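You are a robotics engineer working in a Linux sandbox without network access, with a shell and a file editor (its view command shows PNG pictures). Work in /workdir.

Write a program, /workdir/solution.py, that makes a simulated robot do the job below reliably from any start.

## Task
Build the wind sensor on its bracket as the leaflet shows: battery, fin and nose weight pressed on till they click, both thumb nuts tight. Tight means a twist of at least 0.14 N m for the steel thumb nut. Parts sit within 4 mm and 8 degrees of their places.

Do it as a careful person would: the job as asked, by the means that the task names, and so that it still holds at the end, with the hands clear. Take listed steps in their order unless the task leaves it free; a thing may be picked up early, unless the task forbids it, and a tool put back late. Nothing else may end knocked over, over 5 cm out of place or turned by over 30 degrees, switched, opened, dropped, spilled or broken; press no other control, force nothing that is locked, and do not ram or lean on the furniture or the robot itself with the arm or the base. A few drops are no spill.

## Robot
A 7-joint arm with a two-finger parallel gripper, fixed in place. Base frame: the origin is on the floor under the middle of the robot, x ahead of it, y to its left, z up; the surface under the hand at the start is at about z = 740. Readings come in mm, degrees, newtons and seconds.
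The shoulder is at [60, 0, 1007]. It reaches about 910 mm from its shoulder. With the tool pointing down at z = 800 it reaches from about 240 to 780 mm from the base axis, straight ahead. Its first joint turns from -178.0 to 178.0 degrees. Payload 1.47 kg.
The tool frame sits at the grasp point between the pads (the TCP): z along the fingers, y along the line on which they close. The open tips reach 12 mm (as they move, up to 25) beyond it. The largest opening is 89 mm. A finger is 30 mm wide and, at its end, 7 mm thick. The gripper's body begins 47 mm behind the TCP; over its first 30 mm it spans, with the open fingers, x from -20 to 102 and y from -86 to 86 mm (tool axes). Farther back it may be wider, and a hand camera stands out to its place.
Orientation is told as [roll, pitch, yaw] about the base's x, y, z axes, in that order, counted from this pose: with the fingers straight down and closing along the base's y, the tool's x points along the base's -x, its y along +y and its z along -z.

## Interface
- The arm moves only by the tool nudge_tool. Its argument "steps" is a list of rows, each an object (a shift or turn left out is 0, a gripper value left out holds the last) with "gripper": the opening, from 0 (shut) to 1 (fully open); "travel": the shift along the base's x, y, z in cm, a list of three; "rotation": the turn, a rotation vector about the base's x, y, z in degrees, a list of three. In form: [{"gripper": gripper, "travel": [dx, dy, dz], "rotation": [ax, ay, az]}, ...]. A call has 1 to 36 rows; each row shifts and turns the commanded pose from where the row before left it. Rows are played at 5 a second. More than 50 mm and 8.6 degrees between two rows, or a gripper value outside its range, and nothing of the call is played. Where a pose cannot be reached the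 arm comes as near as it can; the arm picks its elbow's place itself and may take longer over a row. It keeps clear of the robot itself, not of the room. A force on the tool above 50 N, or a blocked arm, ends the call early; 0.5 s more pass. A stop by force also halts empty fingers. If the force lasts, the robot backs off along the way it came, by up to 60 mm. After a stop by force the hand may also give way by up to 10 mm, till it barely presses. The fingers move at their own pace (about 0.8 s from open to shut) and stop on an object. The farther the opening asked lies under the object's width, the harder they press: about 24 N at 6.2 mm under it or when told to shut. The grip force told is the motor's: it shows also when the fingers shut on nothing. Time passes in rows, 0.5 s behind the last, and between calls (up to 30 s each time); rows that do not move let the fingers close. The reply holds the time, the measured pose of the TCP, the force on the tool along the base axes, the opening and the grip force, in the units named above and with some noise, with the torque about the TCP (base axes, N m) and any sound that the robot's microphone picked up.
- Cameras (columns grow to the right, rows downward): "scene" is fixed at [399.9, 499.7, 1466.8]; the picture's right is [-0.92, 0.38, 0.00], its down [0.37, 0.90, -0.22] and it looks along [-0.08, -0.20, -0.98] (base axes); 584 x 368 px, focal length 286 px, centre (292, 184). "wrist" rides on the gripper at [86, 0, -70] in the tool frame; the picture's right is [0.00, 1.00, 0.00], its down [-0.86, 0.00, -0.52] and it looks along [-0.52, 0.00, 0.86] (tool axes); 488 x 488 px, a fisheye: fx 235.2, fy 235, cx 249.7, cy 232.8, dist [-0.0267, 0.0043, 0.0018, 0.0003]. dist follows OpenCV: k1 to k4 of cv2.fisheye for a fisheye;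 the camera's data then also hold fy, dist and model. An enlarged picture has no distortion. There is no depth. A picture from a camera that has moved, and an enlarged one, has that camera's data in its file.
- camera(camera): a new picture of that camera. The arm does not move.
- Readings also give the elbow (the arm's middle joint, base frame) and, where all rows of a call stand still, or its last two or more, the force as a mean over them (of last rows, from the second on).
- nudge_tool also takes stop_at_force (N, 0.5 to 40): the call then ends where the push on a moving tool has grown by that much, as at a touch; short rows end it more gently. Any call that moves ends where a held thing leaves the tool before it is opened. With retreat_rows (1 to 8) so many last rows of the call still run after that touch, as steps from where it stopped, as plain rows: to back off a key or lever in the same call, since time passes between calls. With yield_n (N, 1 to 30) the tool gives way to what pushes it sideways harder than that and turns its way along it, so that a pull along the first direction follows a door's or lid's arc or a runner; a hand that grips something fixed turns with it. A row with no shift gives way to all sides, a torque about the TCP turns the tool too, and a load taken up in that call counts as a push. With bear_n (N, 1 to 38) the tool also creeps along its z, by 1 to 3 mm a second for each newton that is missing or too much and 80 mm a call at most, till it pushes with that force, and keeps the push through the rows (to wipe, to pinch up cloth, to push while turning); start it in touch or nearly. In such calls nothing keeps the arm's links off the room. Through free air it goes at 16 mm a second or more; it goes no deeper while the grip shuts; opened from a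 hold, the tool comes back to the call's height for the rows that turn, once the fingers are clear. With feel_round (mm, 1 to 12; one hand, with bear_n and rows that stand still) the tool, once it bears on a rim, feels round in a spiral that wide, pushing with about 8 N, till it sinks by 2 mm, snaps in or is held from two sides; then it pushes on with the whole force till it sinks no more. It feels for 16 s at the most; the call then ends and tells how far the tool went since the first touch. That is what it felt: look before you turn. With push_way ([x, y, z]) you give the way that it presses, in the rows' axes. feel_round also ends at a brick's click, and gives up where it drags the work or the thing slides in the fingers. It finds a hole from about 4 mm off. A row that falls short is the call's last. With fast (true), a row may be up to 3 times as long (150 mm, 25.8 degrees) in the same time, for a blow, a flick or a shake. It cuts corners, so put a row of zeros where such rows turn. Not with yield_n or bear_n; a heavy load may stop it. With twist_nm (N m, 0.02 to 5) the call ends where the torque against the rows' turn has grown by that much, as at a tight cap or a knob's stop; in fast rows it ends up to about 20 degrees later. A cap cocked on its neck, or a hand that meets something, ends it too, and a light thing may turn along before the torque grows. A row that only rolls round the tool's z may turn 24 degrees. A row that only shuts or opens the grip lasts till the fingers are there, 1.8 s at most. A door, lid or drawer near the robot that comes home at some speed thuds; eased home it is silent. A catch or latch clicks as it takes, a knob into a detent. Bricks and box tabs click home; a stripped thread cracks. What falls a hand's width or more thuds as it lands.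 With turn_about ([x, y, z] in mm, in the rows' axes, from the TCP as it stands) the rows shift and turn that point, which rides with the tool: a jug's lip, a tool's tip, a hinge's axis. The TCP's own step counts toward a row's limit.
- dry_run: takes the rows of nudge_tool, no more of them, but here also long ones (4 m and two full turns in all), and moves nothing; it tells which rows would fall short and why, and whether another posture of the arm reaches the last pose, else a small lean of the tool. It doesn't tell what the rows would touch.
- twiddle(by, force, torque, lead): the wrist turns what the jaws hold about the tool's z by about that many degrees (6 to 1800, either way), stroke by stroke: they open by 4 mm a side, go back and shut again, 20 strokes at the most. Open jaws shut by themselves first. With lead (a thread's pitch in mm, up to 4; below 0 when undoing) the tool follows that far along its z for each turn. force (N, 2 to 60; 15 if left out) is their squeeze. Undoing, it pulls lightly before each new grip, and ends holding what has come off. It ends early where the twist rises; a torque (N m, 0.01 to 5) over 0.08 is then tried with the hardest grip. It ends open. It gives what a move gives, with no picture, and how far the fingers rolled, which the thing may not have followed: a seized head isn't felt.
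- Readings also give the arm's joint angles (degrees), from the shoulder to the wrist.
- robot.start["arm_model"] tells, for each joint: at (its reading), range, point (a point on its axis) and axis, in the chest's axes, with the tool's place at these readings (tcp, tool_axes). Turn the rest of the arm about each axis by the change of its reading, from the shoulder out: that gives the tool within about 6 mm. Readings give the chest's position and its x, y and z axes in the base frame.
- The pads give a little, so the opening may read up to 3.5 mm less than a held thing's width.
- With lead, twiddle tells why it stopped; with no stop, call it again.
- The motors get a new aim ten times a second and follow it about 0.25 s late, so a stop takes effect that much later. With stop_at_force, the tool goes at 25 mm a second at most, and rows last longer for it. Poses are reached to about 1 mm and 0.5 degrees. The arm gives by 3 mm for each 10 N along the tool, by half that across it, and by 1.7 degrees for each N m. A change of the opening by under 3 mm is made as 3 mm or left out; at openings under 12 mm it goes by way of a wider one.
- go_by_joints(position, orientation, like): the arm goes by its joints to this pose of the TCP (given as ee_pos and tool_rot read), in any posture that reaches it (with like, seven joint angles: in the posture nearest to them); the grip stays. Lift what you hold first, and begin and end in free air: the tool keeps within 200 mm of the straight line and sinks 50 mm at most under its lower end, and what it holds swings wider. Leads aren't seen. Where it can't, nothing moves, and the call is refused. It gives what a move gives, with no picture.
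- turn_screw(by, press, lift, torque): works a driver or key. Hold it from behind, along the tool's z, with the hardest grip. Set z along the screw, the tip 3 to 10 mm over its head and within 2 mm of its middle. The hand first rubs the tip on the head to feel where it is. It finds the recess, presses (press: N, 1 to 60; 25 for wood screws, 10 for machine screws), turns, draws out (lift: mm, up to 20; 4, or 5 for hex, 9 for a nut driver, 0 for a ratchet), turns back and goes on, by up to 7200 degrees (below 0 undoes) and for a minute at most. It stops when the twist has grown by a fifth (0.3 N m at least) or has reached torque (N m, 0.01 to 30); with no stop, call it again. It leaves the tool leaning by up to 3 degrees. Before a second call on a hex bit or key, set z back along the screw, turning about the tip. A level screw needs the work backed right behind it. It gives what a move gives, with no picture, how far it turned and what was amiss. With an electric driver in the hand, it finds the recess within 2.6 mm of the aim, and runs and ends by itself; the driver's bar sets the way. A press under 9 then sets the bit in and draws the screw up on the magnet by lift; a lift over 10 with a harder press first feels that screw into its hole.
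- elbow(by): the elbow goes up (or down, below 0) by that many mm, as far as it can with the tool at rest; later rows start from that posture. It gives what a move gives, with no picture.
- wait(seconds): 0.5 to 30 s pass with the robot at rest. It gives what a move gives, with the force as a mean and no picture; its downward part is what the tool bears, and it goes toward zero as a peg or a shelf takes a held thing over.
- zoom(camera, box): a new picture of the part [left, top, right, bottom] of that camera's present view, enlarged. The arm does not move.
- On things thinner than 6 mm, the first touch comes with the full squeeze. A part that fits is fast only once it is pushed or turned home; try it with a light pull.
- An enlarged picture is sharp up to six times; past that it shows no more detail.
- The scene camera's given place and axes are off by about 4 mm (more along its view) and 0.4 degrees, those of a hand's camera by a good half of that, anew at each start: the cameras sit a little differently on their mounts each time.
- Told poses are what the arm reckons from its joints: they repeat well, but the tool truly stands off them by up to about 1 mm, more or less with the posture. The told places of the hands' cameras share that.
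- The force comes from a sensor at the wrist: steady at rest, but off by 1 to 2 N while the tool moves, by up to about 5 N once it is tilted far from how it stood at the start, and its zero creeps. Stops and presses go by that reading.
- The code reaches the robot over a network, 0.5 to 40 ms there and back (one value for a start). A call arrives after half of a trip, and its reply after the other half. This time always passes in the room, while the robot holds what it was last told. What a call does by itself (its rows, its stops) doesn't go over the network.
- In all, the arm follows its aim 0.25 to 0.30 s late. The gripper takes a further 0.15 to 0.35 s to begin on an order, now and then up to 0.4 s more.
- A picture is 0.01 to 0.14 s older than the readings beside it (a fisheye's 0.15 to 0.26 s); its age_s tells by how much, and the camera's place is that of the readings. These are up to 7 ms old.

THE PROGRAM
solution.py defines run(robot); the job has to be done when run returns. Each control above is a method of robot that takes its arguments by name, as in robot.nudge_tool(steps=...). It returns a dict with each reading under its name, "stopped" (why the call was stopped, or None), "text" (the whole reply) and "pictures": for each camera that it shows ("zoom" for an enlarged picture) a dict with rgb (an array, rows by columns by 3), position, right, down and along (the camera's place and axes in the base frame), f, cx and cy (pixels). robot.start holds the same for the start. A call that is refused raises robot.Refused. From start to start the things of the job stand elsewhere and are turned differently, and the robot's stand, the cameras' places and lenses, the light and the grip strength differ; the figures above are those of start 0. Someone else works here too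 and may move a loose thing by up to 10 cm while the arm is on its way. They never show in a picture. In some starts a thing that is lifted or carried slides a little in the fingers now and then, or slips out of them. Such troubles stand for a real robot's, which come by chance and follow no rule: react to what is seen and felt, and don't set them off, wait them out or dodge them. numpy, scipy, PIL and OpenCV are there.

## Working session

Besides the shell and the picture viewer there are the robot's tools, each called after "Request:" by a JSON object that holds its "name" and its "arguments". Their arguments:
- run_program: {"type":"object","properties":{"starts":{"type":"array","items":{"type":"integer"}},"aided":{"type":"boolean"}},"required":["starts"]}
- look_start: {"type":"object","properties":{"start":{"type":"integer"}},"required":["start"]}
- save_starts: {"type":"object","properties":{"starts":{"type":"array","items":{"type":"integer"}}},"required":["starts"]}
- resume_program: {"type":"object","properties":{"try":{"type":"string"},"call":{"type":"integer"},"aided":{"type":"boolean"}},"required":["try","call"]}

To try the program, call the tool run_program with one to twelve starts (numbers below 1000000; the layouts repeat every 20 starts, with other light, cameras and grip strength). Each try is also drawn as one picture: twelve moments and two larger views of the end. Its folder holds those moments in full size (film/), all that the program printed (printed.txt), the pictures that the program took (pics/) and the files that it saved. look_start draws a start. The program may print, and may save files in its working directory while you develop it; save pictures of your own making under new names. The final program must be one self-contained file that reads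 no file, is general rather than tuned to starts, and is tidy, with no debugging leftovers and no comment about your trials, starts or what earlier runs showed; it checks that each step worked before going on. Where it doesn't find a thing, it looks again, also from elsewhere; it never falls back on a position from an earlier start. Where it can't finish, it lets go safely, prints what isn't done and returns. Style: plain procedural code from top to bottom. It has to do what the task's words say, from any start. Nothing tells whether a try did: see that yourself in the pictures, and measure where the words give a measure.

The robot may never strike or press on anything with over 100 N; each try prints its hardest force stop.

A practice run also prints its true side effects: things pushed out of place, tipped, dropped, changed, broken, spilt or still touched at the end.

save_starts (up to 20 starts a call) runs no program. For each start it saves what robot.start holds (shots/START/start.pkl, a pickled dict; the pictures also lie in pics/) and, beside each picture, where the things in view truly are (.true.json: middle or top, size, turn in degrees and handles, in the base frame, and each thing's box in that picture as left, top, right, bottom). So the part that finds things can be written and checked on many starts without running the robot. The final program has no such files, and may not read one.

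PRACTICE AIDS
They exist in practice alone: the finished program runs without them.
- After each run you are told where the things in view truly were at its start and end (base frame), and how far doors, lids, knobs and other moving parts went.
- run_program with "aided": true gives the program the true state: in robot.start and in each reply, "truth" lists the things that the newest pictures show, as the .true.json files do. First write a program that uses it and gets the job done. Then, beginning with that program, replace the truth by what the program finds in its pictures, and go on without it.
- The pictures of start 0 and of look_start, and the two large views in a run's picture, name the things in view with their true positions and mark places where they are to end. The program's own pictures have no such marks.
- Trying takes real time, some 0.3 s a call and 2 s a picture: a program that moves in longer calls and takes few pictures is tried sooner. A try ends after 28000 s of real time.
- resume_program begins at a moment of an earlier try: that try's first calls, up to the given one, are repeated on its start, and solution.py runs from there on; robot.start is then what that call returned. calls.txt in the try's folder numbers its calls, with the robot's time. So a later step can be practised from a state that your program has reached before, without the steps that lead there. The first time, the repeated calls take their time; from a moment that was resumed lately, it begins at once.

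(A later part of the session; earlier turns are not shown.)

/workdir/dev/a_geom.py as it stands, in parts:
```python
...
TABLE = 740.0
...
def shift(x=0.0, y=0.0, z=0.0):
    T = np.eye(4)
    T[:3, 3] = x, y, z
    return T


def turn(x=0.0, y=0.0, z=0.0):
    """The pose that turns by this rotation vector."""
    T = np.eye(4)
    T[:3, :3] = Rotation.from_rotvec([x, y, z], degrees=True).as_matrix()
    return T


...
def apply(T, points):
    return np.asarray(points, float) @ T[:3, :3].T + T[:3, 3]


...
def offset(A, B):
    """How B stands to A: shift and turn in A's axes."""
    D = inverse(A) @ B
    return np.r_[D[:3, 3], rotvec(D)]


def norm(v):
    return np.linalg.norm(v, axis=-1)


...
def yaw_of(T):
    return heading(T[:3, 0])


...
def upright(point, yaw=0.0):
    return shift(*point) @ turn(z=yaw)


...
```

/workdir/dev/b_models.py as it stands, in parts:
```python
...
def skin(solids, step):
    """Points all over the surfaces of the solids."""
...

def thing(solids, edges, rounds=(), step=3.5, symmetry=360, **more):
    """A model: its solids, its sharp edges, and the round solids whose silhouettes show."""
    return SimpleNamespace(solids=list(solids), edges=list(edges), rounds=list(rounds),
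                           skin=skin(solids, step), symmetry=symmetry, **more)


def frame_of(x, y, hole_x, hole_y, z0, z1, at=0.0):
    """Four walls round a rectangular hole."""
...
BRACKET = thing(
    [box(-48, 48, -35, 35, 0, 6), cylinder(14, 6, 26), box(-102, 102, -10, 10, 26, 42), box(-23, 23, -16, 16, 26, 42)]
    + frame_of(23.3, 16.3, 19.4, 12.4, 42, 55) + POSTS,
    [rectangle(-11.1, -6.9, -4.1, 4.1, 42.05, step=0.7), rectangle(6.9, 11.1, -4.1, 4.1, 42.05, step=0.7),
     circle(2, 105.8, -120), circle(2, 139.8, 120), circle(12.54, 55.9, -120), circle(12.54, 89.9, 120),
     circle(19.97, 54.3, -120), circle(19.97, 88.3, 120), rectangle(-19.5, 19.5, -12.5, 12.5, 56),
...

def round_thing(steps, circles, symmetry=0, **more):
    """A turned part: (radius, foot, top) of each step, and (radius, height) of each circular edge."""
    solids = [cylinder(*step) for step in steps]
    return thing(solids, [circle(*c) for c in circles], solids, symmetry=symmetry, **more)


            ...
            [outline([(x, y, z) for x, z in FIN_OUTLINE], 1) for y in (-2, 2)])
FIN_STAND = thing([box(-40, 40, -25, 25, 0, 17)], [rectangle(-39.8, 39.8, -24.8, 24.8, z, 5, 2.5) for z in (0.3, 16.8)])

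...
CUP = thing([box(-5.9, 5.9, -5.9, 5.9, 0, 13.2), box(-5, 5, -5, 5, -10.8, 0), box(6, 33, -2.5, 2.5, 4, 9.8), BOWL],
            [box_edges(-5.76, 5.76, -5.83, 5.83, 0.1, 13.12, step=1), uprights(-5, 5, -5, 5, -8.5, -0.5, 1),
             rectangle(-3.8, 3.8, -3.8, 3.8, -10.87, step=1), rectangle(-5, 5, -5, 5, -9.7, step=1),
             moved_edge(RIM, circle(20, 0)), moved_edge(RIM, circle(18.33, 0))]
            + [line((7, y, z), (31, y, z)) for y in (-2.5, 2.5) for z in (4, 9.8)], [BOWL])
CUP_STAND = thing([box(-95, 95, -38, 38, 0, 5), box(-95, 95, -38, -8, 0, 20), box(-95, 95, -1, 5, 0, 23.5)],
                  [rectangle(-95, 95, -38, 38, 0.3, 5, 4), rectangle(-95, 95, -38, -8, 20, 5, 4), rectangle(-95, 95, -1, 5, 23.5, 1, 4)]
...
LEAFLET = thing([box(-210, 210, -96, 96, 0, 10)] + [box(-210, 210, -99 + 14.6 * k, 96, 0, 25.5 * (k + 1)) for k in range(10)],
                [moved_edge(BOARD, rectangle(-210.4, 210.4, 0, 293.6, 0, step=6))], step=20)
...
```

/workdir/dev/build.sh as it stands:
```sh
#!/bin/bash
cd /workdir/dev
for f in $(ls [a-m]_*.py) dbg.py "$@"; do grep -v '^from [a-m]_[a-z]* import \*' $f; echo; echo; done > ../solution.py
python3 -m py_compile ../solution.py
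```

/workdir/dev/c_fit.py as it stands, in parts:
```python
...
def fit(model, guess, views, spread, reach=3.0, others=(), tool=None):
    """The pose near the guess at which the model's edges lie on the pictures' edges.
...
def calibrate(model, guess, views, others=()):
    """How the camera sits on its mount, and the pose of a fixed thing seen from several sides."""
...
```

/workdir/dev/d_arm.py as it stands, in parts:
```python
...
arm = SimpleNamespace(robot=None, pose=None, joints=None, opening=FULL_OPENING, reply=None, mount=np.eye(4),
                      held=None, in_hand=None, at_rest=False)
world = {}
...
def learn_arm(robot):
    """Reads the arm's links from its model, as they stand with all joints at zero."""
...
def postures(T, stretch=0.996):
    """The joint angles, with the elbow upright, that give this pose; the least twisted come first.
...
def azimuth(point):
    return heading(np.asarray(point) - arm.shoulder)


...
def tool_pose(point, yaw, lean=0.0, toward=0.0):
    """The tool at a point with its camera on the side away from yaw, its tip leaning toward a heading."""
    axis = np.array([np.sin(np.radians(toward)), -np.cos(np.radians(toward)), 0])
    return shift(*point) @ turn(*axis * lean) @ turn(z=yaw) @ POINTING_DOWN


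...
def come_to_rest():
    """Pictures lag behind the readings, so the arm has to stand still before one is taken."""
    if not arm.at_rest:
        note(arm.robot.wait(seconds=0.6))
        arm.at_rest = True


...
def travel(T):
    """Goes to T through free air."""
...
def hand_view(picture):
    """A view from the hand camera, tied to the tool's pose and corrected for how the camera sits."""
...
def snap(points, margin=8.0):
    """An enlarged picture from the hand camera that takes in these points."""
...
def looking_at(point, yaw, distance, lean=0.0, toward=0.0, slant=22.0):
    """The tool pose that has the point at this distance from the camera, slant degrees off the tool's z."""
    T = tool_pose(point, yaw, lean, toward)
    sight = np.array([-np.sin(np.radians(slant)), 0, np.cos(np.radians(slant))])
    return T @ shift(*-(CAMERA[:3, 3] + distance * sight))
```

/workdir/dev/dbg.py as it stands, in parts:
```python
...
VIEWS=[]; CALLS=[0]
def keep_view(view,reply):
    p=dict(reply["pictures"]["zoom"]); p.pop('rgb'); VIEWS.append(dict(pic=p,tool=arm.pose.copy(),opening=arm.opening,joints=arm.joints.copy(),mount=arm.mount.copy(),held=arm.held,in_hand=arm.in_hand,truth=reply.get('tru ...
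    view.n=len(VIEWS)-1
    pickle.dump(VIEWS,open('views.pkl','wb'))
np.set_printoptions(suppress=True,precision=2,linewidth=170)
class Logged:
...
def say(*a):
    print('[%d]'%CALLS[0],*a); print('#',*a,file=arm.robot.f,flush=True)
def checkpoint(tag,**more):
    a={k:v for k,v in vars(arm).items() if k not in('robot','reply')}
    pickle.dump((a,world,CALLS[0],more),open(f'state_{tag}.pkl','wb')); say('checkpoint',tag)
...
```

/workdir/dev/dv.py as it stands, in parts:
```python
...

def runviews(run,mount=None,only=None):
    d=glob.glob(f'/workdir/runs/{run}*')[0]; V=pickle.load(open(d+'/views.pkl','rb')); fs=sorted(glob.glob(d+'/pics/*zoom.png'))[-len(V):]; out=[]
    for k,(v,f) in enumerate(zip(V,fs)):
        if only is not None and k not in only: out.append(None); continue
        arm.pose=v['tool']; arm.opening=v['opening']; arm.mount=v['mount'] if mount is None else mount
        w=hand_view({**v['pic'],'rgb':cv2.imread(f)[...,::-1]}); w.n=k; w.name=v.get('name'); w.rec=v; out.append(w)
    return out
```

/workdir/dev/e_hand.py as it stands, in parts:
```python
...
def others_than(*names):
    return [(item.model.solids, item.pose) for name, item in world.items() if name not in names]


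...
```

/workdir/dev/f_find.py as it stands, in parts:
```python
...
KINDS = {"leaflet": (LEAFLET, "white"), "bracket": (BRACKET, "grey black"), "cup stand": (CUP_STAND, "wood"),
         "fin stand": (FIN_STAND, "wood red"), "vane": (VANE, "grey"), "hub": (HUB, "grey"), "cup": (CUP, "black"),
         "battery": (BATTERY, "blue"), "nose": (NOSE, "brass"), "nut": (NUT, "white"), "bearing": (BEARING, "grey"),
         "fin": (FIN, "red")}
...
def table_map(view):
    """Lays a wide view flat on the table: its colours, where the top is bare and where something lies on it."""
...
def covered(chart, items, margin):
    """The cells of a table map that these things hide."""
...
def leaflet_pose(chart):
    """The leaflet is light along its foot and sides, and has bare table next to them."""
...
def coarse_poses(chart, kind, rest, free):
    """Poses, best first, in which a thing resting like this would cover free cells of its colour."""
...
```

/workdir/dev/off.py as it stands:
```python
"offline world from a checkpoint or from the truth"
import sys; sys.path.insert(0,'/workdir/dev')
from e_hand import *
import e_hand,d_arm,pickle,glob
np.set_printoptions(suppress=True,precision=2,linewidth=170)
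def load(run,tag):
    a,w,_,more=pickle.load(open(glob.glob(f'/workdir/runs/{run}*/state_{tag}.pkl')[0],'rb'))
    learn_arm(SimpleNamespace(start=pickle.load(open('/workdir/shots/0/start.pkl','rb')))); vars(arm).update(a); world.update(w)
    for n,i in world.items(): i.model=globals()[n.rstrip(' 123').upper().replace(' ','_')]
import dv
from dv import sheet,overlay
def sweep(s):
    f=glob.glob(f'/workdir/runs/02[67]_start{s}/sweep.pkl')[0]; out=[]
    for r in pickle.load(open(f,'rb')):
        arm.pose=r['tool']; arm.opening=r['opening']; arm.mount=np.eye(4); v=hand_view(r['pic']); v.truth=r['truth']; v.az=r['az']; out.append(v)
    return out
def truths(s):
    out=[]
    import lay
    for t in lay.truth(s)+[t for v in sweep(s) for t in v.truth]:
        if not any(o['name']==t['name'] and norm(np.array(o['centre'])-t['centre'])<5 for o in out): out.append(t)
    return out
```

```bash
cd /workdir/dev; cat >> f_find.py <<'E'


def kind_of(name):
    return name.rstrip(" 123")


def wide_look(T):
    """Goes to T and maps the table from there; None where it can't."""
    try:
        travel(T)
    except Trouble:
        return None
    come_to_rest()
    reply = arm.robot.camera(camera="wrist")
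    view = hand_view(reply["pictures"]["wrist"])
    keep_view(view, reply, "wrist")  # DBG
    return table_map(view)


def overlook(bearing, reach=490, height=350, lean=15):
    """A tool pose high over the table, on this bearing from the shoulder."""
    bearing = np.clip(bearing, -108, 108)
    return tool_pose(apply(upright(arm.shoulder * [1, 1, 0], bearing), [reach, 0, TABLE + height]), bearing + 180, lean, bearing)


def pick_out(name, chart, free):
    """Tries the likeliest place for a thing in an enlarged picture. Gives the thing, or None, and the fit's support."""
    model, _ = KINDS[kind_of(name)]
    poses = sorted((pair for rest in model.rests for pair in coarse_poses(chart, kind_of(name), rest, free)), key=lambda pair: -pair[0])
    if not poses or poses[0][0] < 0.3:
        return None, 0.0
    score, best = poses[0]
    middle, starts = model.skin.mean(0), []
    for T in (T for s, T in poses if s > 0.8 * score and norm(apply(T, middle) - apply(best, middle)) < 30):
        if all(norm(apply(T, model.skin) - apply(other, model.skin)).max() > 5 for other in starts):
            starts.append(T)
    view = snap(apply(best, model.skin), 12)
    spread = np.array([5, 5, 0.7, 0, 0, 8 * (model.symmetry > 0)]) if model is not CUP else (5, 3, 5, 3, 8, 3)
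    fits = [fit(model, T, [view], spread, 6, others_than(name)) for T in starts[:12]]
    pose, support = max(fits, key=lambda pair: pair[1])
    pose, support = fit(model, pose, [view], spread, 2, others_than(name))
    say('pick_out', name, view.n, '%.2f %.2f' % (score, support), len(starts), pose[:3, 3], '%.0f' % yaw_of(pose), offset(best, pose))  # DBG
    return SimpleNamespace(model=model, pose=pose), support


def survey(T, names):
    """Looks from T for those of these things whose places aren't known."""
    chart = wide_look(T)
    if chart is None:
        return
    near = chart.top & chart.shown & (norm((chart.grid - chart.eye)[..., :2]) < chart.eye[2] - TABLE)
    near &= ~covered(chart, world.values(), 4)
    for kind in KINDS:
        free, misses = near.copy(), 0
        while misses < 2 and (name := next((n for n in names if kind_of(n) == kind and n not in world), None)):
            item, support = pick_out(name, chart, free)
            if item is None:
                break
            free &= ~covered(chart, [item], 4)
            if support > 0.6:
                world[name] = item
                near &= ~covered(chart, [item], 4)
            else:
                misses += 1
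E
python3 - <<'E'
s=open('dbg.py').read()
s=s.replace("def keep_view(view,reply):","def keep_view(view,reply,cam='zoom'):").replace('reply["pictures"]["zoom"]','reply["pictures"][cam]').replace("p.pop('rgb'); ","p['rgb']=cv2.imencode('.png',np.asarray(p['rgb'],np.uint8))[1]; ").replace("    pickle.dump(VIEWS,open('views.pkl','wb'))","    pickle.dump(VIEWS[-1],open('view%03d.pkl'%view.n,'wb')); VIEWS[-1]=None")
open('dbg.py','w').write(s)
s=open('dv.py').read()
s=s[:s.index('def runviews')]+'''def runview(run,start,n,mount=None):
    d=glob.glob(f'/workdir/runs/{run}_start{start}')[0]; v=pickle.load(open(d+'/view%03d.pkl'%n,'rb'))
    arm.pose=v['tool']; arm.opening=v['opening']; arm.mount=v['mount'] if mount is None else mount
    w=hand_view({**v['pic'],'rgb':cv2.imdecode(v['pic']['rgb'],1)}); w.n=n; w.rec=v; return w
'''
open('dv.py','w').write(s)
s=open('b_models.py').read()
s=s.replace('''def thing(solids, edges, rounds=(), step=3.5, symmetry=360, **more):''','''def thing(solids, edges, rounds=(), step=3.5, symmetry=360):''').replace("symmetry=symmetry, **more)\n\n\ndef frame_of","symmetry=symmetry, rests=[np.eye(4)])\n\n\ndef frame_of").replace("symmetry=0, **more):","symmetry=0):").replace("symmetry=symmetry, **more)","symmetry=symmetry)")
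s=s.replace("CUP_STAND = thing","CUP.rests = [shift(z=8) @ turn(y=-10.5) @ turn(x=-90) @ shift(-33, -5.5, -7)]\nCUP_STAND = thing")
s=s.replace("for z in (0.3, 16.8)])","for z in (0.3, 16.8)], symmetry=180)")
open('b_models.py','w').write(s)
E
cat > e11.py <<'E'
PARTS=["cup stand","fin stand","battery","bearing 1","bearing 2","hub","cup 1","cup 2","cup 3","vane","nut 1","nut 2","nose"]
SPOTS=([[-24,-17,55],[24,17,55],[24,-17,43],[-24,17,43]],[[-140,0,56],[-100,0,56],[-120,20,56],[-120,-20,56],[-120,0,107]],[[140,0,90],[100,0,90],[120,20,90],[120,-20,90],[120,0,141]])
def run(robot):
    learn_arm(robot); arm.robot=Logged(robot); a0=azimuth(arm.pose[:3,3])
    for by in (-20,-55,15,50,-90,85):
        survey(overlook(a0+by*np.sign(a0)),['bracket'])
        if 'bracket' in world: break
    br=world['bracket']; az=azimuth(apply(br.pose,[0,300,0]))
    found=[]
    for by in (0,):
        chart=wide_look(overlook(az+by,540,370,35)); found.append(leaflet_pose(chart)); say('leaflet',found[-1][0],offset(br.pose,found[-1][1]))
    world['leaflet']=SimpleNamespace(model=LEAFLET,pose=found[-1][1])
    P=apply(br.pose,[0,0,70]); vs=[]
    for y in (180,100,260,20):
        for lean in (0,15,30):
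            T=looking_at(P,azimuth(P)+y,230,lean,azimuth(P))
            if postures(T): break
        try: travel(T)
        except Trouble as e: say(y,e); continue
        vs+=[snap(apply(br.pose,p),7) for p in SPOTS]
    arm.mount,br.pose=calibrate(BRACKET,br.pose,vs); say('mount',offset(np.eye(4),arm.mount),br.pose[:3,3],yaw_of(br.pose),[round(fit(BRACKET,br.pose,[v],(1,1,.1,0,0,.1),1)[1],2) for v in vs])
    az=azimuth(P)
    for by in (0,32,-32,64,-64):
        survey(overlook(az+by),PARTS)
        if all(n in world for n in PARTS): break
    say('missing',[n for n in PARTS if n not in world]); checkpoint('s')
E
./build.sh e11.py; cat > t25.py <<'E'
from off import *
import f_find; from f_find import *
learn_arm(SimpleNamespace(start=pickle.load(open('/workdir/shots/0/start.pkl','rb'))))
for s in (1,9):
    v=sweep(s)[2]; f_find.wide_look=lambda T:table_map(v); v.n=0; f_find.snap=lambda *a:v; f_find.say=print; world.clear()
    world['leaflet']=SimpleNamespace(model=LEAFLET,pose=pickle.load(open('leaf.pkl','rb'))[s])
    t=time.time(); survey(None,["bracket","cup stand","fin stand","battery","bearing 1","bearing 2","hub","cup 1","cup 2","cup 3","vane","nut 1","nut 2","nose"]); print(time.time()-t)
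E
sed -i 's/^import e_hand,d_arm,pickle,glob/import e_hand,d_arm,pickle,glob,time/' off.py; python3 t25.py
```

```text
pick_out bracket 0 0.80 0.63 11 [470.44 119.72 738.03] -90 [-2.41 -2.13 -1.97  0.    0.   -2.81]
pick_out cup stand 0 0.67 0.85 36 [422.69 485.1  739.55] -75 [-0.34  4.69 -0.45  0.    0.   -5.6 ]
pick_out fin stand 0 0.61 0.81 23 [ 414.34 -211.46  740.03] 145 [-0.76 19.55  0.03  0.    0.   89.12]
pick_out vane 0 0.65 0.51 9 [ 661.21 -178.99  740.25] -86 [  55.8    -0.8     0.25   -0.     -0.   -178.98]
pick_out vane 0 0.33 0.30 6 [496.32 -37.35 739.99] -174 [ 56.61   9.91  -0.01   0.     0.   171.18]
pick_out hub 0 0.80 0.77 11 [332.26  70.14 740.16] 46 [ 3.76  0.53  0.16  0.    0.   24.06]
pick_out cup 1 0 0.68 0.62 6 [566.04 575.63 744.41] -50 [-1.6   2.74  4.62 -3.19  2.47 -3.88]
pick_out cup 2 0 0.67 0.67 8 [510.25 327.57 745.72] -46 [ 0.42  1.78  0.58 -0.56 -1.96 -2.29]
pick_out battery 0 0.80 0.89 12 [527.28 -27.02 740.08] 2 [2.31 2.75 0.08 0.   0.   1.83]
pick_out nose 0 0.41 0.81 1 [445.17  39.05 739.99] 0 [ 0.2   2.81 -0.01  0.    0.    0.  ]
pick_out nut 1 0 0.38 0.44 1 [474.61 -51.64 740.04] 0 [-6.36  0.12  0.04  0.    0.    0.  ]
pick_out nut 1 0 0.36 0.35 1 [287.42 404.25 739.94] 0 [ 2.45  0.01 -0.06  0.    0.    0.  ]
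pick_out bearing 1 0 0.66 0.28 1 [280.87 404.69 740.08] 0 [-4.1   0.45  0.08  0.    0.    0.  ]
pick_out bearing 1 0 0.65 0.58 1 [ 662.13 -192.57  739.99] 0 [-0.84 -0.81 -0.01  0.    0.    0.  ]
8.484356880187988
pick_out bracket 0 0.82 0.53 11 [644.66 160.23 739.35] 138 [-0.3   1.27 -0.65  0.    0.    2.74]
pick_out bracket 0 0.42 0.37 56 [484.01 225.4  739.73] 95 [ -2.32  -6.58  -0.27   0.     0.   175.88]
pick_out cup stand 0 0.75 0.60 33 [373.12 420.   739.94] -46 [-5.34 -0.63 -0.06  0.    0.   -0.66]
pick_out fin stand 0 0.87 0.83 8 [921.69 133.49 739.9 ] 168 [ 2.05 -0.06 -0.1   0.    0.    0.26]
pick_out vane 0 0.76 0.33 14 [600.34 168.57 740.02] -29 [-2.13  1.14  0.02  0.    0.    0.5 ]
pick_out vane 0 0.64 0.66 12 [505.82 139.22 739.93] 45 [-2.71 -0.86 -0.07  0.    0.   -3.47]
pick_out hub 0 0.80 0.69 11 [478.46 231.96 739.71] 114 [ 1.18 -0.32 -0.29  0.    0.   47.67]
pick_out cup 1 0 0.64 0.60 6 [552.83 350.37 750.26] 93 [-3.8  -3.62  2.38 -2.41  2.73  1.03]
pick_out cup 1 0 0.63 0.45 41 [690.22  85.82 747.97] -25 [-25.39  -5.29 -14.25   2.56  -6.73  -1.05]
pick_out battery 0 0.77 0.78 11 [635.37 261.57 739.92] 38 [-1.99 -2.82 -0.08  0.    0.    8.3 ]
pick_out nose 0 0.66 0.62 1 [663.48 117.57 739.99] 0 [-0.21  6.56 -0.01  0.    0.    0.  ]
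pick_out nut 1 0 0.68 0.29 1 [697.31 114.38 739.97] 0 [ 1.62 -0.63 -0.03  0.    0.    0.  ]
pick_out nut 1 0 0.71 0.34 1 [666.75 145.13 739.98] 0 [-6.93  0.12 -0.02  0.    0.    0.  ]
pick_out bearing 1 0 0.82 0.27 1 [698.43 110.06 740.01] 0 [-3.26  3.05  0.01  0.    0.    0.  ]
pick_out bearing 1 0 0.82 0.28 1 [614.76 198.05 740.01] 0 [-0.92 -4.96  0.01  0.    0.    0.  ]
12.84758710861206
```

```bash
cd /workdir/dev; python3 - <<'E'
s=open('f_find.py').read()
s=s.replace('''        if all(norm(apply(T, model.skin) - apply(other, model.skin)).max() > 5 for other in starts):''','''        if all(norm(apply(T, model.skin) - apply(other, model.skin)).max() > 4 + norm(model.skin).max() / 8 for other in starts):''').replace("starts[:12]","starts[:16]").replace("misses < 2","misses < 3").replace("s > 0.8 * score","s > 0.75 * score")
open('f_find.py','w').write(s)
E
./build.sh e11.py
```

```text
(no output)
```

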